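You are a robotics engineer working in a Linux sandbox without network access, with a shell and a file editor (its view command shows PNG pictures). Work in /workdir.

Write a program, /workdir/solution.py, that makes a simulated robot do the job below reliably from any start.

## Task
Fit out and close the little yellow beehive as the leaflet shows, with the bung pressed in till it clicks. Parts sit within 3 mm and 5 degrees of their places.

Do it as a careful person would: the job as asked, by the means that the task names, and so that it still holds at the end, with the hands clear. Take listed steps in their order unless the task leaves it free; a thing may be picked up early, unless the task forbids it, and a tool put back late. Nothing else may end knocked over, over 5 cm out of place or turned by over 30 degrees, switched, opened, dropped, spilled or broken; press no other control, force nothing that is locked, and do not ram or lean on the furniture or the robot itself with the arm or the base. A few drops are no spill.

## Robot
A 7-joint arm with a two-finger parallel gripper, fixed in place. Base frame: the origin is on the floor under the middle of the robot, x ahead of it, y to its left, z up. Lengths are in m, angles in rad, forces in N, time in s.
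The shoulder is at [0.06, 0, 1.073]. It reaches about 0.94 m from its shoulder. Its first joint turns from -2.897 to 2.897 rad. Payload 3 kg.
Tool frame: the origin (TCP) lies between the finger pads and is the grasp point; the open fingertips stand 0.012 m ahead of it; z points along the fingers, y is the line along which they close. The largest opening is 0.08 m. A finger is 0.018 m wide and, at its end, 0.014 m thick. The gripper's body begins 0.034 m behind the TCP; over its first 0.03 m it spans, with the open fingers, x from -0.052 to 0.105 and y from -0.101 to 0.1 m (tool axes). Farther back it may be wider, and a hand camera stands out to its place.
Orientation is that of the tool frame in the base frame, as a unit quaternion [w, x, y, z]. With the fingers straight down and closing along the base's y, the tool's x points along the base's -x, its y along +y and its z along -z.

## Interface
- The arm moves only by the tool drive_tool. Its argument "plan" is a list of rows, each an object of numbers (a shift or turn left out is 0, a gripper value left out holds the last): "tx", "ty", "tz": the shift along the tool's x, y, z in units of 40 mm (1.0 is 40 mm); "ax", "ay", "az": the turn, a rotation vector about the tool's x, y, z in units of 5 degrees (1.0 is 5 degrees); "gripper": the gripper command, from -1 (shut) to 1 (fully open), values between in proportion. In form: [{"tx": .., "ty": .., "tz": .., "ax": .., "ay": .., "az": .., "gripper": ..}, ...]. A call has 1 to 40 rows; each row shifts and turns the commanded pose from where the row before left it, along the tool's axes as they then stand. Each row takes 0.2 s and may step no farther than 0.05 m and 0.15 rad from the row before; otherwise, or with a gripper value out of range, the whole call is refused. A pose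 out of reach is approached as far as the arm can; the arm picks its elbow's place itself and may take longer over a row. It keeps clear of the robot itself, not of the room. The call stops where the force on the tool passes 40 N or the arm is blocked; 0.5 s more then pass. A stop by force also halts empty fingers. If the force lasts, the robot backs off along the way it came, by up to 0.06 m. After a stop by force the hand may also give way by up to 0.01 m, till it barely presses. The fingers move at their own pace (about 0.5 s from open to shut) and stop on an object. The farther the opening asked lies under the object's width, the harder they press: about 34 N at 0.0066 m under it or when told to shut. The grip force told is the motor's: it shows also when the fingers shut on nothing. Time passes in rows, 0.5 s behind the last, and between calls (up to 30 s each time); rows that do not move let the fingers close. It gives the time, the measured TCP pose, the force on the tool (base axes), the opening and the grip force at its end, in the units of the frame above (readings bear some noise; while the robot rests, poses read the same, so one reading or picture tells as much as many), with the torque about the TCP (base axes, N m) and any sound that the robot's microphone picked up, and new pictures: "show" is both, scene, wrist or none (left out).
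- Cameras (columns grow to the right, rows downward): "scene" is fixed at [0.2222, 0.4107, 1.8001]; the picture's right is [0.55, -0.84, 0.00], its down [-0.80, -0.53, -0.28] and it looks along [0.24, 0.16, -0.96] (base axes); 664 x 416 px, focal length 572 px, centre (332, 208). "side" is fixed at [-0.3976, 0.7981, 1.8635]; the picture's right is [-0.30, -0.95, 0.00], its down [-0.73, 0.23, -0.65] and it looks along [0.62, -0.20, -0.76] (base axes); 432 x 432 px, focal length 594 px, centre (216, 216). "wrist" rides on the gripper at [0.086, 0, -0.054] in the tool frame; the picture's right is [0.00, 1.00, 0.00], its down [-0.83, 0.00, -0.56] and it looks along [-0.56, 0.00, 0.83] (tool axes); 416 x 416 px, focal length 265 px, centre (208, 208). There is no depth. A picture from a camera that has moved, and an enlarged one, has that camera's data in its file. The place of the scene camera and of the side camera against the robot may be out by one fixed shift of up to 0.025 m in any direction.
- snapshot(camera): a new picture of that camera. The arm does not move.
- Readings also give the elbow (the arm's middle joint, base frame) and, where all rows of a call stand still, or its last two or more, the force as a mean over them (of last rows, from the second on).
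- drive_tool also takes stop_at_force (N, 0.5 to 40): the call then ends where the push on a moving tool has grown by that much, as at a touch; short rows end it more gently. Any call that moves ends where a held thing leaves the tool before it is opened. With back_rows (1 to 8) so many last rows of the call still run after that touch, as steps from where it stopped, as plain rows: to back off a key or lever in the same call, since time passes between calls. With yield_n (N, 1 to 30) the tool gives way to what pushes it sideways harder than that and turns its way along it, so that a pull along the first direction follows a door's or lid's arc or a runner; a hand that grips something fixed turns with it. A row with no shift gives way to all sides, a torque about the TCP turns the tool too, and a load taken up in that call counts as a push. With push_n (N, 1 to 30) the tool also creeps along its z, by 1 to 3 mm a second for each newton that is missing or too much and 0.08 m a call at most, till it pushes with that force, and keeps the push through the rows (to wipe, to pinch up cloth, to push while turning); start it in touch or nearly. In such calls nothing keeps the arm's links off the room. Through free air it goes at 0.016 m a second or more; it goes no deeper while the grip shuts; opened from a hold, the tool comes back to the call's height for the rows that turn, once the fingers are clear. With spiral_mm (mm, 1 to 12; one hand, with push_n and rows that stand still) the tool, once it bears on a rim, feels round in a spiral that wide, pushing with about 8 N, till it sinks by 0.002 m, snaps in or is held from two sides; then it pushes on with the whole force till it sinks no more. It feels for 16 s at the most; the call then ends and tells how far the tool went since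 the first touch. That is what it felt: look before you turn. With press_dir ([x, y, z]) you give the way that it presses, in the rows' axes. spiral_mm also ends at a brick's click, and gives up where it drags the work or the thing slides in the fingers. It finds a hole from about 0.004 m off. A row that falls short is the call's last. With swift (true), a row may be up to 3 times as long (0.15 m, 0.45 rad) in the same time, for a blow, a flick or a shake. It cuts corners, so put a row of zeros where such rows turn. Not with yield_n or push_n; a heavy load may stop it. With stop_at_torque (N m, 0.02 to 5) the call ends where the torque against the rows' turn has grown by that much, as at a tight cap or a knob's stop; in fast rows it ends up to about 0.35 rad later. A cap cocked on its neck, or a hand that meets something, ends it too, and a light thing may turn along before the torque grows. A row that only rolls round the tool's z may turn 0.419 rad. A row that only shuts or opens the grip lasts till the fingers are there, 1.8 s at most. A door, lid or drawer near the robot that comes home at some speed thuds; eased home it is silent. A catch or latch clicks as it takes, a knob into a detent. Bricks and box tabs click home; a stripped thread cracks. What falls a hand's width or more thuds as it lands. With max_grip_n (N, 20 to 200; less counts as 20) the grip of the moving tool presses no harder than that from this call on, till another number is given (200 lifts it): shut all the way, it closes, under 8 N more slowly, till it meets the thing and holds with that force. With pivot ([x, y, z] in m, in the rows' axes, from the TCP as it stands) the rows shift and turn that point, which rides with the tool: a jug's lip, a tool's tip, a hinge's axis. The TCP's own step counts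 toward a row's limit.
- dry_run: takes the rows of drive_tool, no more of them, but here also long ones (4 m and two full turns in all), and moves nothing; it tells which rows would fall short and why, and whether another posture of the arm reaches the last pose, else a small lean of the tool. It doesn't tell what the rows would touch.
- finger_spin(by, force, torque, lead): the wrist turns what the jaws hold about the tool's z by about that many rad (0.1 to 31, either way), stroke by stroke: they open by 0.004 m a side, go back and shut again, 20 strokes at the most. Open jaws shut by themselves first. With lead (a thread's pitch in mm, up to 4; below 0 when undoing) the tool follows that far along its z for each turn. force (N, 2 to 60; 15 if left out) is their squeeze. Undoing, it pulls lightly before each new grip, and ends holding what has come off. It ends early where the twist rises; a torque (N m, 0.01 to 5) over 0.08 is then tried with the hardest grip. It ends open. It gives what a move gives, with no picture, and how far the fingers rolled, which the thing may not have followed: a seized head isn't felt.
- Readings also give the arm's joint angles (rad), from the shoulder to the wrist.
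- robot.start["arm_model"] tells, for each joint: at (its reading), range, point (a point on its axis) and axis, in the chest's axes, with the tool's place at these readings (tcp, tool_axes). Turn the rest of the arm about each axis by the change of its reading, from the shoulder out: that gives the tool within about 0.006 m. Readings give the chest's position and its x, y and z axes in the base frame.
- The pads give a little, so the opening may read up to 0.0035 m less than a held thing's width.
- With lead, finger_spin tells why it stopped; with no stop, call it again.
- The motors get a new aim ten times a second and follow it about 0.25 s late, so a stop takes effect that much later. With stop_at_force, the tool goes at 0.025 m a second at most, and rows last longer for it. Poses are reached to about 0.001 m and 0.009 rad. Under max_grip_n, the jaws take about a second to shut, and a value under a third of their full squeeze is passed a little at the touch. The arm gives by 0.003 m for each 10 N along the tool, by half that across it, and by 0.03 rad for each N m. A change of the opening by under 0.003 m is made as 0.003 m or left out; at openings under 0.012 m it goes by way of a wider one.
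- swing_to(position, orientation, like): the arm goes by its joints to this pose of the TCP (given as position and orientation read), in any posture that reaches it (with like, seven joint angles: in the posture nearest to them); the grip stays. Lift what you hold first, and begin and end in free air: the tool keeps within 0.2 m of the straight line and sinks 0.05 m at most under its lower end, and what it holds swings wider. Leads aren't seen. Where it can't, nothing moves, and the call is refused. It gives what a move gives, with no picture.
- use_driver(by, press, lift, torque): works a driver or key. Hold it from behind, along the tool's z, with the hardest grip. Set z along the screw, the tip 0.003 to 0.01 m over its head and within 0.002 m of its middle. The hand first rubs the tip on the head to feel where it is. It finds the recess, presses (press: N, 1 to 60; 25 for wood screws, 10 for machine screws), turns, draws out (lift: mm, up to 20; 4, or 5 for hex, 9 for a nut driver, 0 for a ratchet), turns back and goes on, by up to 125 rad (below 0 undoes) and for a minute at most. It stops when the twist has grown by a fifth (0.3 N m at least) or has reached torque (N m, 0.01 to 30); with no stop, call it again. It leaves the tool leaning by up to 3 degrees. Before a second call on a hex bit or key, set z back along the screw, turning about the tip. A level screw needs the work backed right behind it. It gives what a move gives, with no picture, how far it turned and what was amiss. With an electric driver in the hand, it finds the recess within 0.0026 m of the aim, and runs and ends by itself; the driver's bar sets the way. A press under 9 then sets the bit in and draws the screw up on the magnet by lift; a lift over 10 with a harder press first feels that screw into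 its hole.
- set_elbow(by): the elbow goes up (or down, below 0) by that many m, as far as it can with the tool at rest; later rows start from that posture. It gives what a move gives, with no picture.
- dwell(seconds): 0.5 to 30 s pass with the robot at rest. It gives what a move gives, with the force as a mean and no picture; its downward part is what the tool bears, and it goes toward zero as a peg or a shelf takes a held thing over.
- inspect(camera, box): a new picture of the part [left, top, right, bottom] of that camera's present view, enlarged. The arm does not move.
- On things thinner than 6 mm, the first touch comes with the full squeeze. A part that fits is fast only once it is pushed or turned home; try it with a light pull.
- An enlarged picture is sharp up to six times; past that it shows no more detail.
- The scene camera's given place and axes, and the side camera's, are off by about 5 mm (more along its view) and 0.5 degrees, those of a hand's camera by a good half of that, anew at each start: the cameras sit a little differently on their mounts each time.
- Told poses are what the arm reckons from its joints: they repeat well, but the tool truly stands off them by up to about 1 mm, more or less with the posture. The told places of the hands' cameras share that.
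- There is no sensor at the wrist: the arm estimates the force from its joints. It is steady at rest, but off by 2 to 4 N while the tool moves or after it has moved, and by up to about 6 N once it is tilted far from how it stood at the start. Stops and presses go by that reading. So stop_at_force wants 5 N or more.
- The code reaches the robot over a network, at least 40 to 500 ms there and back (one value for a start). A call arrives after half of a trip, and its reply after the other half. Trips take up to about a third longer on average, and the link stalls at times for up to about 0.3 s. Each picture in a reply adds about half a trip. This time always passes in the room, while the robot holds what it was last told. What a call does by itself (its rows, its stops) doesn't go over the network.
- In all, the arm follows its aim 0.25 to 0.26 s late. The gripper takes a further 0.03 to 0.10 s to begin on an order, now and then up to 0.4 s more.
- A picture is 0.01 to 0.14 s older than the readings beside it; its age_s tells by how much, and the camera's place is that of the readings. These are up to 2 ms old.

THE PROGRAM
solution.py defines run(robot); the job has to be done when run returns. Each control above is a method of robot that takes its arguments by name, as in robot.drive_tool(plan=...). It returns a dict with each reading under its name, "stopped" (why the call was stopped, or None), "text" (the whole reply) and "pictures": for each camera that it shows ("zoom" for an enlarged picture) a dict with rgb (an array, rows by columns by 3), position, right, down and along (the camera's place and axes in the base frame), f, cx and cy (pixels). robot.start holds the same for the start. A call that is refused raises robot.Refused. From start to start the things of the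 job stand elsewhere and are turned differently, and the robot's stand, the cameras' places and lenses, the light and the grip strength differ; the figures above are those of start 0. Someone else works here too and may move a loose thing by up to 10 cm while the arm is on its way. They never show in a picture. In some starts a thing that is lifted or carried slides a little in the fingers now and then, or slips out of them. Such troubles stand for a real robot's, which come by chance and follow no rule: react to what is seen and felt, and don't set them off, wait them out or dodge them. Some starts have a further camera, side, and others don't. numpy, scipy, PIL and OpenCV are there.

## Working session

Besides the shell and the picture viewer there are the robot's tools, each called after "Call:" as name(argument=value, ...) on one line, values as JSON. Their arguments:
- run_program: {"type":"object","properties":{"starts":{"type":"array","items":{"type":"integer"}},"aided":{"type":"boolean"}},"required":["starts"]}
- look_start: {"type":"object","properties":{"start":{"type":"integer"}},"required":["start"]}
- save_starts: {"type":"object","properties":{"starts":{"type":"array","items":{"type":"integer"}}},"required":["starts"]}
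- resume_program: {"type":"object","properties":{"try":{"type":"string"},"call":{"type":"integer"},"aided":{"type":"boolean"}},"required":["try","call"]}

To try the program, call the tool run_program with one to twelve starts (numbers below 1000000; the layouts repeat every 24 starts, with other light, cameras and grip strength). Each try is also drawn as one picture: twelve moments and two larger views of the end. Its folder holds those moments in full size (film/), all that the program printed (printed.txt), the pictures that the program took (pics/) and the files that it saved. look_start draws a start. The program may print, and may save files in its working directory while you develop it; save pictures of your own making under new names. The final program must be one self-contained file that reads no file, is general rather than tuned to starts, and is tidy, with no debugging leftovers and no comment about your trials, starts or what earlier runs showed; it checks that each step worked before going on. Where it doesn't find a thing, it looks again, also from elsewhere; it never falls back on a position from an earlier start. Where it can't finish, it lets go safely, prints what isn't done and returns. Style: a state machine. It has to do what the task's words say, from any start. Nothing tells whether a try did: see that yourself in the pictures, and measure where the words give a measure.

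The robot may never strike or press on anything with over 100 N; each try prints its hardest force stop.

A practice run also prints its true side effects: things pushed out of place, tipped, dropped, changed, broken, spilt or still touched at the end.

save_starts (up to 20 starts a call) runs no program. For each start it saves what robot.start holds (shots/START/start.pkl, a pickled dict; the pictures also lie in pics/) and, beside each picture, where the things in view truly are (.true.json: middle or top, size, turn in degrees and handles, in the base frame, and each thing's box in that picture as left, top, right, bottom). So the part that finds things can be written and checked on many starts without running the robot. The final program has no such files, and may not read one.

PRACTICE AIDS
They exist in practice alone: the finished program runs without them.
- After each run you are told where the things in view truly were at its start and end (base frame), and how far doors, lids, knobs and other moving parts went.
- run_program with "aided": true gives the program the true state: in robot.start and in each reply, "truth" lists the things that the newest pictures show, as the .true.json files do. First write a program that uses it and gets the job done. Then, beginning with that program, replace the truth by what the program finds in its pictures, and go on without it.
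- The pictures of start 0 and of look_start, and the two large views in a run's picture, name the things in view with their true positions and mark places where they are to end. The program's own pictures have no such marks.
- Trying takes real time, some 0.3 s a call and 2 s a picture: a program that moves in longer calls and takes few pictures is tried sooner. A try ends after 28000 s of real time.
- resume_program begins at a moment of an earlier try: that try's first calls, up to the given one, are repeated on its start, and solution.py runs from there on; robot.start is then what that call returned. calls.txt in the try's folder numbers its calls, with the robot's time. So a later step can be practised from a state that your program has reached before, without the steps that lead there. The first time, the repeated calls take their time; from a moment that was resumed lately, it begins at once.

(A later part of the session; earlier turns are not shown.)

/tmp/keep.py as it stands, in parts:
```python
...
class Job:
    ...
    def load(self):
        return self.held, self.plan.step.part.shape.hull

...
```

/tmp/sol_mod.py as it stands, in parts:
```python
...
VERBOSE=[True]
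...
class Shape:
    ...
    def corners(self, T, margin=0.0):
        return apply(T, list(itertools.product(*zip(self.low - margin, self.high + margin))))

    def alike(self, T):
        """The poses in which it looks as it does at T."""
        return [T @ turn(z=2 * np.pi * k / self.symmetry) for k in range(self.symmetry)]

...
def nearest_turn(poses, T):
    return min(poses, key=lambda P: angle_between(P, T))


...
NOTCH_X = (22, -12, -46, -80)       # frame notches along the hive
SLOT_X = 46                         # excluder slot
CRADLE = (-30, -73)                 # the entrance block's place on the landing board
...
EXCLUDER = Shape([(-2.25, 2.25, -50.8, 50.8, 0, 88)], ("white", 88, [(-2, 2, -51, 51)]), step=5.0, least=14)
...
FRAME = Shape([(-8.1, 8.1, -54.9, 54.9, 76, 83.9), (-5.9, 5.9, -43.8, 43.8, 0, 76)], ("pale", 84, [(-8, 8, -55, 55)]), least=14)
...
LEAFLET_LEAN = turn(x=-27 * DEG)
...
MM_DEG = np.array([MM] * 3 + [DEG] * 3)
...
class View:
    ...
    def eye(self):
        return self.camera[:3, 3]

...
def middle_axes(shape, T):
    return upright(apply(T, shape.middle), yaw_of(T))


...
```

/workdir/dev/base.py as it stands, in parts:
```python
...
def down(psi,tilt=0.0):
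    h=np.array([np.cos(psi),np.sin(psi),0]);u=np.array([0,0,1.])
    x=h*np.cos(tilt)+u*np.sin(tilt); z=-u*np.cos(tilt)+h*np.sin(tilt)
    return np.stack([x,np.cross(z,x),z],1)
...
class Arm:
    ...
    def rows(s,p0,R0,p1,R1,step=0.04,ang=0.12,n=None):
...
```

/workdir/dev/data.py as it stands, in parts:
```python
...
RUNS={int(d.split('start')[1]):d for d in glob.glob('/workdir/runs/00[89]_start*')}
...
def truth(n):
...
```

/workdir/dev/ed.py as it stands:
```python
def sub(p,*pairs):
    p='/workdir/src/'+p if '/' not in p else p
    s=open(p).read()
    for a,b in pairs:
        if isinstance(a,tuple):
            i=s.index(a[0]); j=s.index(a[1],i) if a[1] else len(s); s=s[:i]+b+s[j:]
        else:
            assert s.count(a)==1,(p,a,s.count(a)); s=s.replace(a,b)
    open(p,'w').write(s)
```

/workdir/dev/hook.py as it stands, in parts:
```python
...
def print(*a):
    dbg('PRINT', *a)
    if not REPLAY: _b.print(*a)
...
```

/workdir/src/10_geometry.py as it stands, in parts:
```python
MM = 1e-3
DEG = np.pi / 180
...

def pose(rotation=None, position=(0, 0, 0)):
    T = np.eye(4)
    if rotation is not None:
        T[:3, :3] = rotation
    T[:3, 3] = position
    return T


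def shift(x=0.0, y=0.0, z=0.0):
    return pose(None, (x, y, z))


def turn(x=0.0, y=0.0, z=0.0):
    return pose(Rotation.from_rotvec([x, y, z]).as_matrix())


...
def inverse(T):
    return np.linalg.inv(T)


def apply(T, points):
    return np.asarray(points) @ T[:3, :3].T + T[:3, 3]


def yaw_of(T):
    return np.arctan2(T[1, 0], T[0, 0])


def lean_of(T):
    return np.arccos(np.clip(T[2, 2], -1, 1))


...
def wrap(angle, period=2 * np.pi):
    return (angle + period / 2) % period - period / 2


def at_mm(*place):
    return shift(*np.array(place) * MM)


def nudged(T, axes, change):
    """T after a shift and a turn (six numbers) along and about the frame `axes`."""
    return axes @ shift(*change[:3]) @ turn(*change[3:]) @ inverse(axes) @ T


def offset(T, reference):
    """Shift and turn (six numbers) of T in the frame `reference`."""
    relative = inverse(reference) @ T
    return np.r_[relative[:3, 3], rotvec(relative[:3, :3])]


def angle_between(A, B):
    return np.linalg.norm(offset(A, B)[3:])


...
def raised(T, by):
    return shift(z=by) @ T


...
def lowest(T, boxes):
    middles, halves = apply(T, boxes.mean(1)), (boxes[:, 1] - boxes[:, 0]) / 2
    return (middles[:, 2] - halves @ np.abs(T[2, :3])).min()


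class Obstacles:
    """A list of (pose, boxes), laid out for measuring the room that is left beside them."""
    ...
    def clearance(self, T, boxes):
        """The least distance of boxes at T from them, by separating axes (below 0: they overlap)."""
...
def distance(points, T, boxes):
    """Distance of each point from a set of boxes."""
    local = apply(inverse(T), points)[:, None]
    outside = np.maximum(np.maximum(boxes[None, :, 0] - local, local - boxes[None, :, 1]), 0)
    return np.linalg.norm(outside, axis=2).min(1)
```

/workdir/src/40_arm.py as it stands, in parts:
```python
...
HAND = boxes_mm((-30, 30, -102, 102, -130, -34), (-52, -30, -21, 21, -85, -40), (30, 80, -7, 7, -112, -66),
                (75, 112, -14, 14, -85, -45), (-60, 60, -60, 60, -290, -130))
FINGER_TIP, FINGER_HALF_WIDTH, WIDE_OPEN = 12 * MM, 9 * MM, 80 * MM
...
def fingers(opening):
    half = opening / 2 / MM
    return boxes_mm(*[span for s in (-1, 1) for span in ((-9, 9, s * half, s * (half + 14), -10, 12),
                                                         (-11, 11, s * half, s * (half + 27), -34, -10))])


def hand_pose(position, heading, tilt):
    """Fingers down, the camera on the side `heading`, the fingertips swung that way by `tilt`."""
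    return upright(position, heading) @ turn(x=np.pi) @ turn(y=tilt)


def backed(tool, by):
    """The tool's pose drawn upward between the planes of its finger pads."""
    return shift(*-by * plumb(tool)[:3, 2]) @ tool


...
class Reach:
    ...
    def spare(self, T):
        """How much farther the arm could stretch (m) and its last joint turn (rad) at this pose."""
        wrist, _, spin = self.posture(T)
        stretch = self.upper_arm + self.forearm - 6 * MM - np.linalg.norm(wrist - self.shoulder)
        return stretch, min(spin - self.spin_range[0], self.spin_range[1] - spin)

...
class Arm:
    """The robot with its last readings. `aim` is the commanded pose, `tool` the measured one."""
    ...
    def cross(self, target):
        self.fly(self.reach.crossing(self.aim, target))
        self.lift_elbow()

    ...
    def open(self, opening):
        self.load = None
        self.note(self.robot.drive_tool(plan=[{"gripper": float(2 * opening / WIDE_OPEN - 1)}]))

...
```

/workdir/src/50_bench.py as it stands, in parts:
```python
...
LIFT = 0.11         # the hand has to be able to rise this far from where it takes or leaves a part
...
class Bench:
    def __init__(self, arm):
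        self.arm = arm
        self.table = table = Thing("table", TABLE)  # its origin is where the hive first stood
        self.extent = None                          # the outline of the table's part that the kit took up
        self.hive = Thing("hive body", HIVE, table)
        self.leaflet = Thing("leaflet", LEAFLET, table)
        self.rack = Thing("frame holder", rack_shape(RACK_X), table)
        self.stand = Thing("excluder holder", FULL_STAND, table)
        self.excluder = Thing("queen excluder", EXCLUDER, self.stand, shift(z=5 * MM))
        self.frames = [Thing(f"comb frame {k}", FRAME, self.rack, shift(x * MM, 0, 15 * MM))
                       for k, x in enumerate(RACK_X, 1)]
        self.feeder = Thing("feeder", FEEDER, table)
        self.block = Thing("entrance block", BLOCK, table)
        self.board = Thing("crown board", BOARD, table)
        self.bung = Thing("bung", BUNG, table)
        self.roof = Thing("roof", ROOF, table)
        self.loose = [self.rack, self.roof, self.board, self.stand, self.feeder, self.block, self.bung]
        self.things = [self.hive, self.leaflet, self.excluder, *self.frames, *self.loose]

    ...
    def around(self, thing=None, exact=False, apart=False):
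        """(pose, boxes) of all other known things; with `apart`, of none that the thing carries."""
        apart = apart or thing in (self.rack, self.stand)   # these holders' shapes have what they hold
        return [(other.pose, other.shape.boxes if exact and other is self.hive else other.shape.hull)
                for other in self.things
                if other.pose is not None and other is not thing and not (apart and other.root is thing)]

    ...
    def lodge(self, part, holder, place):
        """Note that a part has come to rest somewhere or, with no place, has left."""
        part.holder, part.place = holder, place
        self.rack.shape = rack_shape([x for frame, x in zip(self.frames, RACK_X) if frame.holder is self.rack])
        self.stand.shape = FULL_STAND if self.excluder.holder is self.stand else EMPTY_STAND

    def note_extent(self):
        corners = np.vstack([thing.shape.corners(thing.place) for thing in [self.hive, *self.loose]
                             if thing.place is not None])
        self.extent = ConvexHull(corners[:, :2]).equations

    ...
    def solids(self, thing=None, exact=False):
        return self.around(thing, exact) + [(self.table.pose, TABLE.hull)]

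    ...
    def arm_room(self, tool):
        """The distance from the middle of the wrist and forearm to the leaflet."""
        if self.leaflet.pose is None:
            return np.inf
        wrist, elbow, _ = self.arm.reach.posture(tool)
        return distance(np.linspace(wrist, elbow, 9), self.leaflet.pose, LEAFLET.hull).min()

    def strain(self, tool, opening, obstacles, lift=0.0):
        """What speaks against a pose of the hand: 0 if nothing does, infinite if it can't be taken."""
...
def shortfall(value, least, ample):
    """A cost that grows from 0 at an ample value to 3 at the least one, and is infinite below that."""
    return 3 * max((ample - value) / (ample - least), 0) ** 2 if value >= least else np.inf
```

```bash
cd /workdir/dev; cat > ../src/60_steps.py <<'E'
# ----------------------------------------------------------------------------
# The leaflet's steps, and how each part is held for its step
# ----------------------------------------------------------------------------

@dataclass
class Grip:
    tool: np.ndarray    # the tool's pose in the part's frame
    entry: np.ndarray   # the same before the fingers close: in closing they may draw a light part over and turn it
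    width: float
    wide: float         # the opening with which they come down
    cost: float

    @property
    def loose(self):
        return max(self.width + 3.5 * MM, 13 * MM)


def grips(spots, heading, width, depths, tilt, asides=(0,), skews=(0,)):
    """Ways to pinch a part from its top, in mm and degrees; the first spot and depth and that tilt are best.

    spots: places on its top. heading: the camera's side. depths: how far down the fingertips reach.
    asides, skews: how far off centre and how far turned the fingers may come down.
    """
    options = []
    for (i, place), (j, depth), lean in itertools.product(enumerate(spots), enumerate(depths), range(-24, 51, 4)):
        T = hand_pose(np.array(place) * MM, heading * DEG, lean * DEG) @ shift(z=-FINGER_TIP / 2)
        T = raised(T, (place[2] - depth) * MM - lowest(T, fingers(0)[:1]))
        for aside, skew in itertools.product(asides, skews):
            entry = nudged(T, at_mm(*place), [0, 0, 0, 0, 0, skew * DEG]) @ shift(y=aside * MM)
            wide = ((width + 26 * np.sin(abs(skew) * DEG)) / np.cos(skew * DEG) + 2 * abs(aside) + 12) * MM
            cost = 0.15 * i + 0.6 * j + ((lean - tilt) / 25) ** 2 + abs(aside) / 8 + abs(skew) / 20
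            if wide < WIDE_OPEN + 5 * MM:
                options.append(Grip(T, entry, width * MM, min(wide, WIDE_OPEN), cost))
    return options


def pinches(spots, axis, width):
    """Ways to pinch a part that has fallen over: closing along this axis of it, at the spots (mm), from all round."""
    options, axes = [], np.eye(3)
    for place, angle, side, back in itertools.product(spots, np.arange(0, 360, 12) * DEG, (1, -1), (0, 4, 8)):
        across, ahead = side * axes[axis], apply(turn(*axes[axis] * angle), axes[axis - 1])
        T = pose(np.c_[np.cross(across, ahead), across, ahead], (np.array(place) - back * ahead) * MM)
        options.append(Grip(T, T, width * MM, (width + 12) * MM, 1.5 + back / 8))
    return options


@dataclass(eq=False)
class Step:
    """Putting a part on a seat. Places and heights are in mm from the seat."""
    part: Thing
    base: Thing                     # what it goes on or in
    seat: np.ndarray                # its pose there
    grips: list
    halts: tuple = ((0, 0, 20),)    # places from which to look on the way in
    mouth: float = 10               # the height from which it goes straight down
    slack: float = 8                # held up higher than this, it has missed its seat
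    drops: tuple = (0,)             # heights from which it may be let go where the fingers have no room lower down
    leans: tuple = (0,)             # the degrees by which it may lean when it is let go

    @property
    def goal(self):
        return self.base.pose @ self.seat


def leaflet_steps(bench):
    """The steps in the leaflet's order."""
    hive, board = bench.hive, bench.board
    excluder_grips = grips([(0, 0, 88)], 90, 4, (20, 12), 12) + pinches([(0, 0, 79), (0, 38, 79)], 0, 4)
    frame_grips = grips([(0, 0, 84)], 90, 16, (17, 12, 6), 10) + pinches([(0, 0, 80), (0, 30, 80)], 0, 16)
    block_grips = grips([(0, -y, 22) for y in (2, 4, 6, 8, 10)], 90, 50, (13, 9), 24, (0, -11, 11))
    board_grips = grips([(x, y, 20) for y in (0, -20, -40) for x in (49, -49)], 90, 14, (13,), 4, (0, -12, 12))
    bung_grips = grips([(0, 0, 17.5)], 0, 37, (9.5,), 0, (0, -9, 9, -18, 18))
    return [
        Step(bench.excluder, hive, at_mm(SLOT_X, 0, 10), excluder_grips, [(6, 0, 104)], 94),
        Step(bench.feeder, hive, at_mm(73, 0, 10), grips([(0, 0, 88)], 0, 12, (19, 12), 8), [(0, 0, 104)], 94),
        *[Step(frame, hive, at_mm(x, 0, 15), frame_grips, [(0, 0, 100), (0, 0, 20)], 11, 5, (0, 8, 14))
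          for frame, x in zip(bench.frames, NOTCH_X)],
        Step(bench.block, hive, at_mm(*CRADLE, 10), block_grips, [(0, 0, 105)], 8, 2.2),
        Step(board, hive, at_mm(0, 0, 100), board_grips, [(0, 0, 20)], 6, 4.5),
        Step(bench.bung, board, at_mm(0, 0, 0), bung_grips, [(0, 0, 36), (0, 0, 18)], 8, 3.5),
        Step(bench.roof, board, at_mm(0, 0, -10), grips([(0, 0, 57)], 0, 20, (19,), 8, (0, -12, 12)), [(0, 0, 45)], 19, 5),
    ]


def spare_grips(bench):
    """Further grips that serve only to move things about on the table."""
    across = grips([(-x, 0, 22) for x in (0, 8, 16)], 0, 24, (15,), 0, (0, -12, 12, -24, 24), (0, -20, 20, -40, 40))
    return {
        bench.block: across + pinches([(0, 0, 11)], 0, 50) + pinches([(0, 0, 12), (15, 0, 11)], 1, 23)
                     + pinches([(16, 0, 11)], 2, 22),
        bench.feeder: pinches([(0, 0, 79)], 1, 12) + pinches([(0, 34, 55), (0, 34, 12), (0, 0, 12)], 0, 41),
        bench.bung: pinches([(0, 0, 11.5)], 0, 37),
        bench.rack: grips([(0, 54, 100)], 0, 12, (20,), 4),
        bench.stand: grips([(0, y, 22) for y in (0, 25)], 90, 48, (15,), 4),
    }


@dataclass
class Plan:
    step: Step
    grip: Grip
    pick: np.ndarray    # the turn that makes the part lie the way round that the grip means
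    place: np.ndarray   # its pose, so turned, against its seat when it is let go
    drop: float         # the same upward
    cost: float


EASY = 6.0      # a plan that costs no more than this needs no bettering


class Planner:
    def __init__(self, bench, steps):
        self.bench = bench
        self.handles = spare_grips(bench)
        for step in steps:
            self.handles[step.part] = step.grips + self.handles.get(step.part, [])

    def picks(self, part, T, options):
        """(cost, grip, turn) for each of the grips with which the part can be taken at T, the best first."""
        bench, ways = self.bench, []
        obstacles, beside = bench.obstacles(part), Obstacles(bench.around(part))
        itself, bearing = Obstacles([(T, part.shape.hull)]), bench.arm.reach.bearing(T[:3, 3])
        for grip in options:
            tools = [(T @ spin @ grip.entry, spin) for spin in part.shape.alike(np.eye(4))]
            cost, tool, spin = min(((bench.strain(tool, grip.wide, obstacles, LIFT) + 0.2 * abs(wrap(yaw_of(tool) - bearing)),
                                     tool, spin) for tool, spin in tools), key=first)
            if np.isfinite(cost):
                cost += grip.cost + shortfall(itself.clearance(tool, HAND), 2 * MM, 8 * MM)
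                if not np.allclose(grip.entry, grip.tool):
                    cost += shortfall(beside.clearance(tool @ inverse(grip.tool), part.shape.hull), 3 * MM, 10 * MM)
                hand = np.vstack([HAND, fingers(grip.wide)])
                if np.isfinite(cost) and all(solids.clearance(backed(tool, by), hand) > 0
                                             for by in (0, 0.02, 0.05) for solids in (itself, obstacles)):
                    ways.append((cost, grip, spin))
        return sorted(ways, key=first)

    def seating(self, step, ways):
        """The best of the ways to take the part that also serves to seat it, or None."""
        bench, part, goal, best = self.bench, step.part, step.goal, None
        obstacles = bench.obstacles(part)
        for cost, grip, pick in ways:
            heading = yaw_of(part.pose @ pick @ grip.tool)
            spins = [pick] if part in bench.holders else part.shape.alike(np.eye(4))
            for drop, lean, spin in itertools.product(step.drops, step.leans, spins):
                total = cost + drop / 30 + abs(lean) / 12
                if best and total >= best.cost:
                    continue
                T = nudged(goal @ spin, goal @ spin @ grip.tool, [0, 0, 0, 0, lean * DEG, 0])
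                T = raised(T, lowest(goal, part.shape.hull) - lowest(T, part.shape.hull))
                tool = raised(T @ grip.tool, drop * MM)
                total += bench.strain(tool, grip.loose, obstacles, LIFT) + 0.2 * abs(wrap(yaw_of(tool) - heading))
                if total < (best.cost if best else np.inf):
                    best = Plan(step, grip, pick, inverse(goal) @ T, drop * MM, total)
        return best

    def free_places(self, part, T):
        """(room, pose) for the places on the table to which the part at T could be shifted."""
        bench, shape = self.bench, part.shape
        beside, core = Obstacles(bench.around(part)), (shape.corners(T) + apply(T, shape.middle)) / 2
        for x, y in itertools.product(np.arange(-0.6, 0.6, 0.025), repeat=2):
            way = shift(*bench.table.pose[:3, :2] @ (x, y))
            if bench.on_table(apply(way, core), 25 * MM):
                room = beside.clearance(way @ T, shape.hull)
                if room > 12 * MM:
                    yield room, way @ T

    def on_table(self, part, T, leans=(0,)):
        return Step(part, self.bench.table, inverse(self.bench.table.pose) @ T, self.handles[part], leans=leans)

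    def staging(self, step, limit):
        """A plan under this cost that sets the part down where, and as, it can be taken better; or None.

        A part that lies upside down is first laid on its side.
        """
        bench, part, best = self.bench, step.part, None
        ways, lean = self.picks(part, part.pose, self.handles[part])[:60], lean_of(part.pose)
        rest = turn(x=np.pi / 2 * (lean > 125 * DEG))
        rest = bench.table.pose @ raised(rest, -lowest(rest, part.shape.hull))
        places = sorted(self.free_places(part, rest) if ways else (), key=lambda place: (
            0.1 * np.linalg.norm((place[1] - bench.hive.pose)[:3, 3]) - min(place[0], 0.07)))
        for (_, T), yaw in itertools.product(places[:50:3], np.array([0, 90, 180, 270, 45, 135]) * DEG):
            T = nudged(T, middle_axes(part.shape, T), [0, 0, 0, 0, 0, yaw])
            if (lean < 125 * DEG and yaw in (np.pi, 1.5 * np.pi)
                    or Obstacles(bench.around(part)).clearance(T, part.shape.hull) < 12 * MM):
                continue
            move = self.seating(self.on_table(part, T, (0, -10, 10, -20, 20) if lean > 20 * DEG else (0,)), ways)
            if not move or move.cost >= limit:
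                continue
            after = move if lean > 125 * DEG else self.seating(step, self.picks(part, T, step.grips))
            if after and max(move.cost, after.cost) < limit:
                best, limit = move, max(move.cost, after.cost)
                if limit < max(ways[0][0] + 2, 3):
                    break
        return best

    def plan(self, step):
        """A plan for the step, or else one that makes the step possible or easier; None if there is neither."""
        part = step.part
        best = self.seating(step, self.picks(part, part.pose, step.grips))
        if (best and best.cost < EASY) or part.shape in (FRAME, EXCLUDER) or step.base is self.bench.table:
            return best
        return self.staging(step, best.cost - 2 if best else np.inf) or best

    def clearing(self, step):
        """A step that shifts a neighbour out of this step's way, or None."""
        bench, part = self.bench, step.part

        def ease(thing, place):
            home, thing.place = thing.place, place
            ways = self.picks(part, part.pose, self.handles[part])
            plan = ways and ways[0][0] < EASY and self.plan(step)
            thing.place = home
            return plan.cost if plan else np.inf

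        neighbours = [thing for thing in bench.loose if thing.holder is bench.table and thing is not part.root
                      and thing.pose is not None and lean_of(thing.pose) < 5 * DEG]
        for thing in sorted(neighbours, key=lambda t: distance(part.pose[None, :3, 3], t.pose, t.shape.hull)[0])[:2]:
            least = ease(thing, None)
            ways = self.picks(thing, thing.pose, self.handles[thing]) if np.isfinite(least) else []
            places = [T for _, T in self.free_places(thing, thing.pose)] if ways else []
            for T in sorted(places, key=lambda T: np.linalg.norm((T - thing.pose)[:3, 3]))[1:60]:
                aside = self.on_table(thing, T)
                if self.seating(aside, ways) and ease(thing, aside.seat) < max(least + 2, EASY):
                    return aside
        return None


E
python - <<'E'
from ed import sub
sub('10_geometry.py',("def pose(rotation","def first(pair):\n    return pair[0]\n\n\ndef pose(rotation"))
sub('50_bench.py',("        self.loose = [","        self.holders = [self.rack, self.stand]\n        self.loose = ["),
("apart or thing in (self.rack, self.stand)   #","apart or thing in self.holders      #"))
E
cat > t_plan.py <<'E'
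from data import *
class R: pass
LEAF={0:0,2:0,4:0,5:-45,7:0,9:0,11:0,25:0,27:85,30:9,32:0,34:50}
VERBOSE[0]=False
def mk(n):
    r=R(); r.start=pickle.load(open(f'/workdir/shots/{n}/start.pkl','rb')); b=Bench(Arm(r)); T=truth(n)
    b.table.pose=T['mating hive body']
    for th,k in((b.hive,'mating hive body'),(b.rack,'frame holder'),(b.stand,'excluder holder'),(b.feeder,'bee feeder'),(b.block,'entrance block'),(b.board,'crown board'),(b.bung,'feed hole bung'),(b.roof,'hive roof')): th.pose=T[k]
    b.leaflet.pose=b.hive.pose@shift(LEAF[n]*MM,.142)@LEAFLET_LEAN
    b.note_extent()
    return b
def desc(p):
    T=p.step.part.pose@p.pick@p.grip.tool
    s='%s %d'%(p.step.part.name.split()[-1][:4],round(np.arcsin(T[2,0])/DEG))+(' drop%d'%(p.drop*1000) if p.drop else '')
    s+='' if np.allclose(p.grip.entry,p.grip.tool) else ' a%d s%d'%(np.linalg.norm((p.grip.entry-p.grip.tool)[:3,3])*1000,round(wrap(yaw_of(p.grip.entry)-yaw_of(p.grip.tool))/DEG))
    if p.step.base.name=='table': s+=' TO w%d %s y%d lean%d/%d'%(p.grip.width*1000,np.round(p.step.seat[:2,3]/MM),yaw_of(p.step.seat)/DEG,lean_of(p.step.seat)/DEG,angle_between(p.place,nearest_turn(p.step.part.shape.alike(np.eye(4)),p.place))/DEG)
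    return s+'(%.1f)'%p.cost
def solve(b,P,st):
    out=[]
    for k in range(4):
        p=P.plan(st)
        if not p:
            c=P.clearing(st)
            if not c: out.append(st.part.name+' NONE'); break
            out.append('CLEAR by %d '%(np.linalg.norm((c.goal-c.part.pose)[:3,3])*1000)+desc(P.plan(c))); c.part.pose=c.goal; continue
        out.append(desc(p))
        if p.step is st: break
        st.part.holder=b.table; st.part.pose=p.step.goal
    return out
if __name__=='__main__':
  for n in [int(a) for a in sys.argv[1:]] or sorted(RUNS):
    b=mk(n); out=[];t=time.time(); steps=leaflet_steps(b); P=Planner(b,steps)
    for i,st in enumerate(steps):
      if not(i<6 and len(sys.argv)>1): out+=solve(b,P,st)
      b.lodge(st.part,st.base,st.seat)
    print(n,'|'.join(out),round(time.time()-t,1),flush=True)
E
time python t_plan.py
```

```text
0 excl 8(0.4)|feed 8(0.3)|1 4 drop14(1.6)|2 0(1.0)|3 -4(1.2)|4 -8 drop14(2.8)|bloc 32(0.5)|boar 12 a11 s0(2.5)|bung 0(0.4)|roof 8(0.4) 3.7
2 excl 12(0.1)|feed 8(0.3)|1 8 drop14(1.2)|2 8(0.6)|3 8(1.1)|4 -8 drop14(2.8)|bloc 32(0.5)|boar 16(1.9)|bung 0(0.8)|roof 8(0.4) 3.8
4 excl 12(0.2)|feed 24(3.8)|1 8 drop14(1.2)|2 8(0.4)|3 8(0.4)|4 8 drop14(1.8)|bloc 8 TO w50 [-150. -100.] y90 lean0/0(0.9)|bloc 20(3.0)|boar 8(0.6)|bung -8(2.7)|roof 8(0.3) 13.2
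5 excl 8(0.3)|feed 8(0.4)|1 8 drop14(1.4)|2 4(1.0)|3 0(1.2)|4 -4 drop14(2.7)|entrance block NONE|boar 12 a11 s0(2.0)|bung 0(0.4)|roof 8(0.4) 5.8
7 excl 12(0.6)|feed 8(0.2)|1 8 drop14(1.6)|2 12(0.8)|3 12(0.8)|4 8 drop14(2.2)|bloc 32(0.5)|boar 4(0.2)|bung 0(0.4)|roof 8(0.4) 4.3
9 excl 12(0.5)|feed 0(0.7)|1 8 drop14(1.6)|2 4(0.9)|3 -4(1.1)|4 -8 drop14(2.9)|bloc 40(1.7)|boar 0(0.4)|bung 0(0.4)|roof 12(0.4) 3.4
11 excl 12(0.6)|feed 8(0.3)|1 8 drop14(1.1)|2 8(0.4)|3 8(0.6)|4 8 drop14(2.4)|bloc 28(2.3)|boar 24(0.8)|bung -12(1.9)|roof 8(0.4) 2.9
25 excl 12(0.1)|feed 8(0.4)|1 8 drop14(1.2)|2 4(0.4)|3 4(0.6)|4 4 drop14(2.2)|bloc 24(4.5)|boar 12(0.8)|bung 0(0.6)|roof 12(0.3) 3.5
27 excl 12(0.1)|feed 8(0.3)|1 8 drop14(1.1)|2 8(0.4)|3 4(0.7)|4 8 drop14(2.3)|bloc 32(0.7)|boar 12(0.6)|bung 16(2.6)|roof 8(0.4) 3.9
30 excl 12(0.2)|feed 8(0.3)|1 8 drop14(1.1)|2 8(0.3)|3 8(0.5)|4 4 drop14(2.3)|entrance block NONE|boar 12(0.2)|bung 0(0.4)|roof 8(0.5) 10.3
32 excl 12(0.0)|feed 20(2.5)|1 8 drop14(1.3)|2 8(0.9)|3 -8(1.4)|4 -12 drop14(3.0)|bloc 24 a0 s-20 TO w24 [275. -75.] y45 lean0/0(2.5)|bloc 32(0.5)|boar 16(1.9)|bung 0(0.4)|roof 8(0.5) 5.9
34 excl 12(0.0)|feed 12(0.4)|1 4 drop14(1.2)|2 4(0.4)|3 4(0.6)|4 4 drop14(2.2)|bloc -6 TO w23 [-200.   25.] y45 lean0/0(3.3)|bloc 20(3.5)|boar 4(0.4)|bung 16(1.5)|roof 16(0.5) 6.3
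real	1m8.480s
user	1m7.342s
sys	0m0.252s
```

```bash
cd /workdir/dev; cat > t_x.py <<'E'
from t_plan import *
for n in (5,30):
    b=mk(n); steps=leaflet_steps(b); P=Planner(b,steps)
    for st in steps[:6]: b.lodge(st.part,st.base,st.seat)
    st=steps[6]
    for t in b.loose+[b.leaflet]: print(t.name,np.round(offset(t.pose,b.hive.pose)/MM_DEG)[[0,1,5]],end='; ')
    print('robot',np.round(apply(inverse(b.hive.pose),b.arm.reach.shoulder)/MM))
    home=b.rack.place; b.rack.place=None
    w=P.picks(b.block,b.block.pose,P.handles[b.block]); print(len(w),w and w[0][0]); p=P.plan(st); print(p and desc(p))
    b.rack.place=home
    w=P.picks(b.rack,b.rack.pose,P.handles[b.rack]); print(len(w),w and w[0][0])
    pl=list(P.free_places(b.rack,b.rack.pose)); print([tuple(np.round(offset(T,b.hive.pose)[:2]/MM).astype(int).tolist()) for _,T in pl])
E
python t_x.py
```

```text
frame holder [255.  64.   0.]; roof [-261. -117.    0.]; crown board [-259.   63.   -4.]; excluder holder [ 163. -102.    0.]; feeder [73.  0.  0.]; entrance block [404. 149.   2.]; bung [ 342. -128.   46.]; leaflet [-45. 142.   0.]; robot [ 100. -685.  333.]
1 8.922969390041256
bloc 48 a3 s40 TO w24 [225.  50.] y89 lean0/0(9.5)
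14 0.3549513809816633
[(230, 39), (230, 64), (255, 39), (255, 64), (280, 39), (280, 64), (305, -36), (305, -11), (305, 14), (305, 39), (305, 64), (330, 64)]
frame holder [239.  58.  -1.]; roof [-248. -106.   -3.]; crown board [-293.   58.    3.]; excluder holder [ 197. -105.  -24.]; feeder [73.  0.  0.]; entrance block [ 291.  211. -172.]; bung [ 284. -159.  116.]; leaflet [  9. 142.   0.]; robot [ 192. -602.  333.]
23 5.583438152937097
bloc -24 a1 s-40 TO w24 [225.  50.] y0 lean0/0(5.6)
14 0.3247751785348406
[(214, 33), (214, 58), (239, 33), (239, 58), (264, 33), (264, 58)]
```

```bash
cd /workdir/dev; python - <<'E'
from ed import sub
sub('60_steps.py',("plan = ways and ways[0][0] < EASY and self.plan(step)","plan = ways and ways[0][0] < limit and self.plan(step)"),
("def ease(thing, place):","def ease(thing, place, limit=np.inf):"),
("if self.seating(aside, ways) and ease(thing, aside.seat) < max(least + 2, EASY):","if self.seating(aside, ways) and ease(thing, aside.seat, limit) < limit:"),
('''            least = ease(thing, None)
''','''            limit = max(ease(thing, None) + 2, EASY)
'''),("if np.isfinite(least) else","if np.isfinite(limit) else"))
E
python t_plan.py 5 30; cat > t_why.py <<'E'
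from t_plan import *
def why(b,part,options):
    ob=b.obstacles(part); rows=[]
    for g in options:
        for spin in part.shape.alike(np.eye(4)):
            t=part.pose@spin@g.entry
            if t[2,2]>0: continue
            st,sp=np.min([b.arm.reach.spare(raised(t,z)) for z in (0,LIFT)],axis=0)
            v=np.array([st/MM,(sp-.1)/DEG,(b.arm_room(t)-.055)/MM,ob.clearance(t,HAND)/MM-1.5,ob.clearance(t,fingers(g.wide))/MM-.2])
            rows.append((v.min(),g.width*1000,'tilt',round(np.arcsin(t[2,0])/DEG),'a',round(np.linalg.norm((g.entry-g.tool)[:3,3])*1000),'s',round(angle_between(g.entry,g.tool)/DEG),np.round(v,1),round(b.arm.reach.spare(t)[0]/MM)))
    for r in sorted(rows,key=lambda r:-r[0])[:8]: print(r[1:])
if __name__=='__main__':
  for n in (5,30):
    b=mk(n); steps=leaflet_steps(b); P=Planner(b,steps)
    for st in steps[:6]: b.lodge(st.part,st.base,st.seat)
    G=P.handles[b.block]+grips([(0,0,22),(0,-5,22)],90,50,(15,),0,(0,),(-8,8,-16,16,-24,24))
    why(b,b.block,G); b.rack.place=None; print(); why(b,b.block,G); print('--')
E
python t_why.py
```

```text
5 entrance block NONE|boar 12 a11 s0(2.0)|bung 0(0.4)|roof 8(0.4) 15.9
30 entrance block NONE|boar 12(0.2)|bung 0(0.4)|roof 8(0.5) 8.8
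(50.0, 'tilt', 48, 'a', 1, 's', 16, array([ -6.4,   0.4, 265.7,  -7.7,   0.7]), -6)
(50.0, 'tilt', 44, 'a', 1, 's', 16, array([ -9.1,  -3.9, 266.1,  -7.7,   0.3]), -9)
(50.0, 'tilt', 48, 'a', 1, 's', 16, array([-10.7,   0.1, 262.5,  -8.8,   0.9]), -11)
(50.0, 'tilt', 40, 'a', 1, 's', 16, array([-12.5,  -7.8, 265.9, -10.9,  -0.1]), -13)
(50.0, 'tilt', 48, 'a', 1, 's', 8, array([ -0.1,  -2.8, 246.2, -13.1,   1.5]), 0)
(50.0, 'tilt', 44, 'a', 1, 's', 16, array([-13.4,  -4.2, 262.9, -12.3,   0.9]), -13)
(50.0, 'tilt', 60, 'a', 0, 's', 0, array([  0.4,  14.8, 213.6, -15. ,   1. ]), 0)
(50.0, 'tilt', 60, 'a', 0, 's', 0, array([  0.4,  14.8, 213.6, -15. ,   1. ]), 0)

(50.0, 'tilt', 48, 'a', 2, 's', 24, array([  6.3,  29.3, 224.2,   8.3,   6.8]), 6)
(50.0, 'tilt', 44, 'a', 2, 's', 24, array([  5.6,  28.1, 225.3,  13. ,   6.8]), 6)
(50.0, 'tilt', 44, 'a', 1, 's', 16, array([  5.4,   7.1, 223.3,  13. ,   6.8]), 5)
(50.0, 'tilt', 40, 'a', 2, 's', 24, array([  3.4,  27.2, 226.3,  17.7,   6.8]), 3)
(50.0, 'tilt', 40, 'a', 1, 's', 16, array([  3.1,   9.9, 228. ,  17.7,   6.8]), 3)
(50.0, 'tilt', 48, 'a', 1, 's', 16, array([  6.2,   3.1, 216.8,   8.3,   6.8]), 6)
(50.0, 'tilt', 48, 'a', 2, 's', 24, array([  2. ,  29.5, 220.4,   8.3,   6.8]), 2)
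(50.0, 'tilt', 48, 'a', 1, 's', 16, array([  1.9,   4.8, 215.1,   8.3,   6.8]), 2)
--
(24.0, 'tilt', 8, 'a', 1, 's', 40, array([-4. , 60.5, 86.2, -5.7,  6.8]), -4)
(24.0, 'tilt', -8, 'a', 1, 's', 40, array([-8. , 77.2, 89.2, -7.8,  6.8]), -8)
(24.0, 'tilt', -8, 'a', 1, 's', 40, array([-6. , 76.6, 87.5, -9.1,  6.8]), -6)
(24.0, 'tilt', -8, 'a', 1, 's', 40, array([ -4. ,  75.8,  86.2, -10.3,   6.8]), -4)
(24.0, 'tilt', 8, 'a', 1, 's', 40, array([ -2.2,  61.2,  85.2, -11.4,   6.8]), -2)
(24.0, 'tilt', -12, 'a', 1, 's', 40, array([  2. ,  74.9,  93. , -11.5,   6.8]), 2)
(50.0, 'tilt', -16, 'a', 1, 's', 24, array([ 12.7, 156.4, 114. , -11.9,   6.8]), 13)
(50.0, 'tilt', -20, 'a', 1, 's', 24, array([ 15.8, 153.5, 115.9, -12.4,   6.8]), 16)

(24.0, 'tilt', 36, 'a', 2, 's', 40, array([  8.2,  19.3, 145.7,  22.3,   6.8]), 8)
(24.0, 'tilt', 40, 'a', 3, 's', 40, array([  9.3,  22.5, 150.8,  17.7,   6.8]), 9)
(24.0, 'tilt', 48, 'a', 3, 's', 40, array([ 10. ,  28.8, 160.6,   8.3,   6.8]), 10)
(50.0, 'tilt', 44, 'a', 2, 's', 24, array([ 46.7,  11.5, 133.5,  12.2,   6.8]), 47)
(50.0, 'tilt', 44, 'a', 2, 's', 24, array([ 50.8,  12.4, 137.1,  13. ,   6.8]), 51)
(24.0, 'tilt', 48, 'a', 3, 's', 40, array([  7. ,  28.5, 166. ,   8.3,   6.8]), 7)
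(50.0, 'tilt', 48, 'a', 1, 's', 16, array([ 57.1,  13.7, 130.5,   8.3,   6.8]), 57)
(24.0, 'tilt', 44, 'a', 3, 's', 40, array([  9.9,  25.7, 155.8,  13. ,   6.8]), 10)
--
```

```bash
cd /workdir/dev; cat truths.py | head -20; python - <<'E'
import json,glob,numpy as np,pickle
for n in sorted(int(d.split('/')[-1]) for d in glob.glob('/workdir/shots/*')):
    st=pickle.load(open(f'/workdir/shots/{n}/start.pkl','rb')); sh=st['chest position']+np.array(st['arm_model']['point'][1])
    th={}
    for f in glob.glob(f'/workdir/shots/{n}/**/*.true.json',recursive=True):
        j=json.load(open(f))
        for t in (j if isinstance(j,list) else j.get('things') or list(j.values())[0]): th[t['name']]=t
    print(n,np.round(sh,3),' '.join('%s %d'%(k.split()[-1],1000*np.linalg.norm(np.array(th[k]['centre'])-sh)) for k in ('entrance block','feed hole bung','bee feeder','crown board','hive roof','frame holder') if k in th), np.round(th['entrance block']['centre'][:2],3) if 'entrance block' in th else '')
E
```

```text
import glob,json,numpy as np
def layout(n):
    th={}
    for k in (0,24,48):
        for f in glob.glob(f'/workdir/shots/{n%24+k}/pics/*.true.json'):
            for t in json.load(open(f))['things']:
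                key=t['name'] if t['name'] not in('comb frame',) else (t['name'],round(t['centre'][0],2),round(t['centre'][1],2))
                th.setdefault(key,t)
    return list(th.values())
0 [ 0.06  -0.     1.073] block 738 bung 661 feeder 638 board 911 roof 804 holder 819 [0.663 0.28 ]
1 [0.06  0.    1.073] block 662 bung 817 feeder 798 board 691 roof 834 holder 664 [0.107 0.577]
2 [0.06  0.    1.073] block 664 bung 731 feeder 690 board 881 roof 757 [0.596 0.224]
3 [0.06  0.    1.073] block 611 bung 879 feeder 608 board 893 roof 711 [0.556 0.157]
4 [0.06  0.    1.073] block 827 bung 843 feeder 902 board 679 roof 815 holder 696 [0.499 0.623]
5 [ 0.06  -0.     1.073] block 944 bung 688 feeder 638 board 890 roof 738 [ 0.894 -0.304]
6 [ 0.06  -0.     1.073] block 880 bung 556 feeder 625 board 880 roof 730 holder 720 [0.705 0.505]
7 [ 0.06  -0.     1.073] block 598 bung 682 feeder 651 board 784 roof 654 [0.552 0.111]
8 [0.06  0.    1.073] block 737 bung 659 feeder 885 board 905 roof 788 [0.629 0.342]
9 [ 0.06  -0.     1.073] block 763 bung 753 feeder 541 board 758 roof 594 [0.738 0.138]
10 [0.06  0.    1.073] block 774 bung 874 feeder 849 board 697 roof 842 holder 662 [0.367 0.634]
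11 [ 0.06  -0.     1.073] block 757 bung 869 feeder 667 board 905 roof 773 holder 820 [0.692 0.265]
24 [0.06  0.    1.073] block 738 bung 661 feeder 639 board 911 roof 804 [0.663 0.28 ]
25 [0.06  0.    1.073] block 662 bung 817 feeder 798 board 691 roof 834 holder 664 [0.106 0.577]
26 [0.06  0.    1.073] block 664 bung 731 feeder 690 board 881 roof 757 [0.596 0.224]
27 [ 0.06  -0.     1.073] block 611 bung 880 feeder 608 board 893 roof 711 [0.556 0.157]
28 [ 0.06  -0.     1.073] block 826 bung 844 feeder 903 board 679 roof 815 holder 696 [0.499 0.622]
29 [0.06  0.    1.073] block 944 bung 688 feeder 638 board 890 roof 738 [ 0.894 -0.304]
30 [0.06  0.    1.073] block 880 bung 556 feeder 624 board 880 roof 729 holder 719 [0.705 0.505]
31 [ 0.06  -0.     1.073] block 598 bung 682 feeder 651 board 785 roof 654 holder 756 [0.552 0.111]
32 [0.06  0.    1.073] block 737 bung 659 feeder 884 board 905 roof 788 [0.629 0.342]
33 [ 0.06  -0.     1.073] block 763 bung 753 feeder 541 board 758 roof 594 [0.738 0.138]
34 [0.06  0.    1.073] block 775 bung 874 feeder 849 board 697 roof 842 [0.367 0.635]
35 [0.06  0.    1.073] block 757 bung 869 feeder 667 board 905 roof 773 [0.692 0.265]
48 [0.06  0.    1.073] block 738 bung 661 feeder 639 board 911 roof 804 [0.663 0.28 ]
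49 [0.06  0.    1.073] block 662 bung 818 feeder 798 board 691 roof 834 holder 665 [0.106 0.577]
50 [0.06  0.    1.073] block 663 bung 731 feeder 690 board 881 roof 757 holder 827 [0.596 0.224]
51 [ 0.06  -0.     1.073] block 611 bung 879 feeder 608 board 893 roof 711 holder 725 [0.556 0.157]
52 [0.06  0.    1.073] block 826 bung 843 feeder 902 board 679 roof 815 holder 696 [0.499 0.622]
53 [0.06  0.    1.073] block 944 bung 688 feeder 638 board 890 roof 738 holder 815 [ 0.894 -0.304]
54 [ 0.06  -0.     1.073] block 880 bung 556 feeder 625 board 880 roof 729 [0.705 0.505]
55 [0.06  0.    1.073] block 598 bung 682 feeder 651 board 784 roof 654 [0.552 0.111]
```

```bash
cd /workdir/dev; sed -i 's/^grep -v "  at /grep -v "STATE\\|  at /' lg; ./rng 019_start1 30 125 130 | head -70
```

```text
[31] follow excluder holder 1.000 [ 0.1 0.3 -0.1 0 0. 0 ] seen 0.839
[31] follow queen excluder 1.000 [ 0.1 -0.1 0 0 -0.1 0 ] seen 0.588
[42] shut 4.200 [-0.22 -0.12 0.38 -0.06 0 -0.15] [ 1.6 -0.7 0.9]
[49] HELD1 0.991 [-0.7 0 3.8 0.1 0.3 -0.1]
[49] follow hive body 0.968 [-0.4 0.4 -0.1 0 0 0 ] seen 0.844
[52] held 0.998 [-0.3 -0.1 4.2 0.2 0.4 -0.1]
[52] follow hive body 0.960 [ 0.2 -0.4 0 0 0 0 ] seen 0.856
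[57] mouth [ 0.3 0.5 93.9 0.3 0 0 ]
[58] down False [ 0.4 -0.1 84.1 0.3 0 0 ] [-0.4 0.5 0.9]
[60] held 0.915 [-0.1 -0.1 4.4 0.1 0.4 -0.1]
[60] INSERT FAILED 83.946
[64] held 0.991 [ 0.1 0.1 4.6 0.1 0.4 -0.1]
[64] follow hive body 0.941 [-0.3 0.3 0.2 0 0 0 ] seen 0.861
[69] mouth [ 0.3 0.1 94.1 -0.1 -0.2 -0.1]
[71] down True [ 0 -0.5 -4.5 0 -0.2 -0.1] [ 1. -0.3 2.7]
[71] INSERT FAILED -4.460
[75] held 0.990 [ 1.2 0 4.9 0.2 0.3 -0.1]
[75] follow hive body 0.962 [ 0.2 -0.3 0.2 0 0 0 ] seen 0.880
[84] mouth [ 1.6 -0.2 93.8 -0.2 -0.1 0 ]
[85] down False [ 0.9 0.1 84.3 -0.2 -0.1 0 ] [0.3 0.1 2.2]
[87] held 0.952 [ 2.4 -0.1 4. 0.3 0.3 -0.2]
[87] INSERT FAILED 85.515
[91] held 0.997 [ 2.4 -0.1 4. 0.1 0.2 -0.1]
[91] follow hive body 0.958 [ 0.1 0 -0.3 0 0 0 ] seen 0.869
[100] mouth [-0.8 0.2 93.8 0.3 0 -0.1]
[102] down True [-0.6 0.1 -3.6 0.3 0 -0.1] [ 0.3 -1.2 6.8]
[102] INSERT FAILED -3.570
[106] HELD1 0.736 [ 1.8 0.2 8. -0.2 0.5 -0.1]
[106] follow hive body 0.950 [-0.1 0.1 0.1 0 0. 0 ] seen 0.870
[109] held 0.899 [ 1.5 0.1 7.6 0.1 0.4 -0.1]
[109] follow hive body 0.942 [-0.2 0.2 0 0 0 0 ] seen 0.908
[114] mouth [ 0.3 0.9 94.1 -0.1 -0.1 0 ]
[115] down False [ 0.9 0.7 82.7 -0.1 -0.1 0 ] [ 1.5 -0.6 1.1]
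[117] HELD1 0.682 [ 2.1 -0.1 4.7 0.2 0.4 -0.2]
[117] INSERT FAILED 85.713
[118] == PUT_BACK queen excluder
[123] HELD1 0.959 [ 6.4 -0.2 -1.4 0 -0.5 -0.2]
[123] follow excluder holder 1.000 [-0.1 -0.2 0 0 0. 0.3] seen 0.946
```

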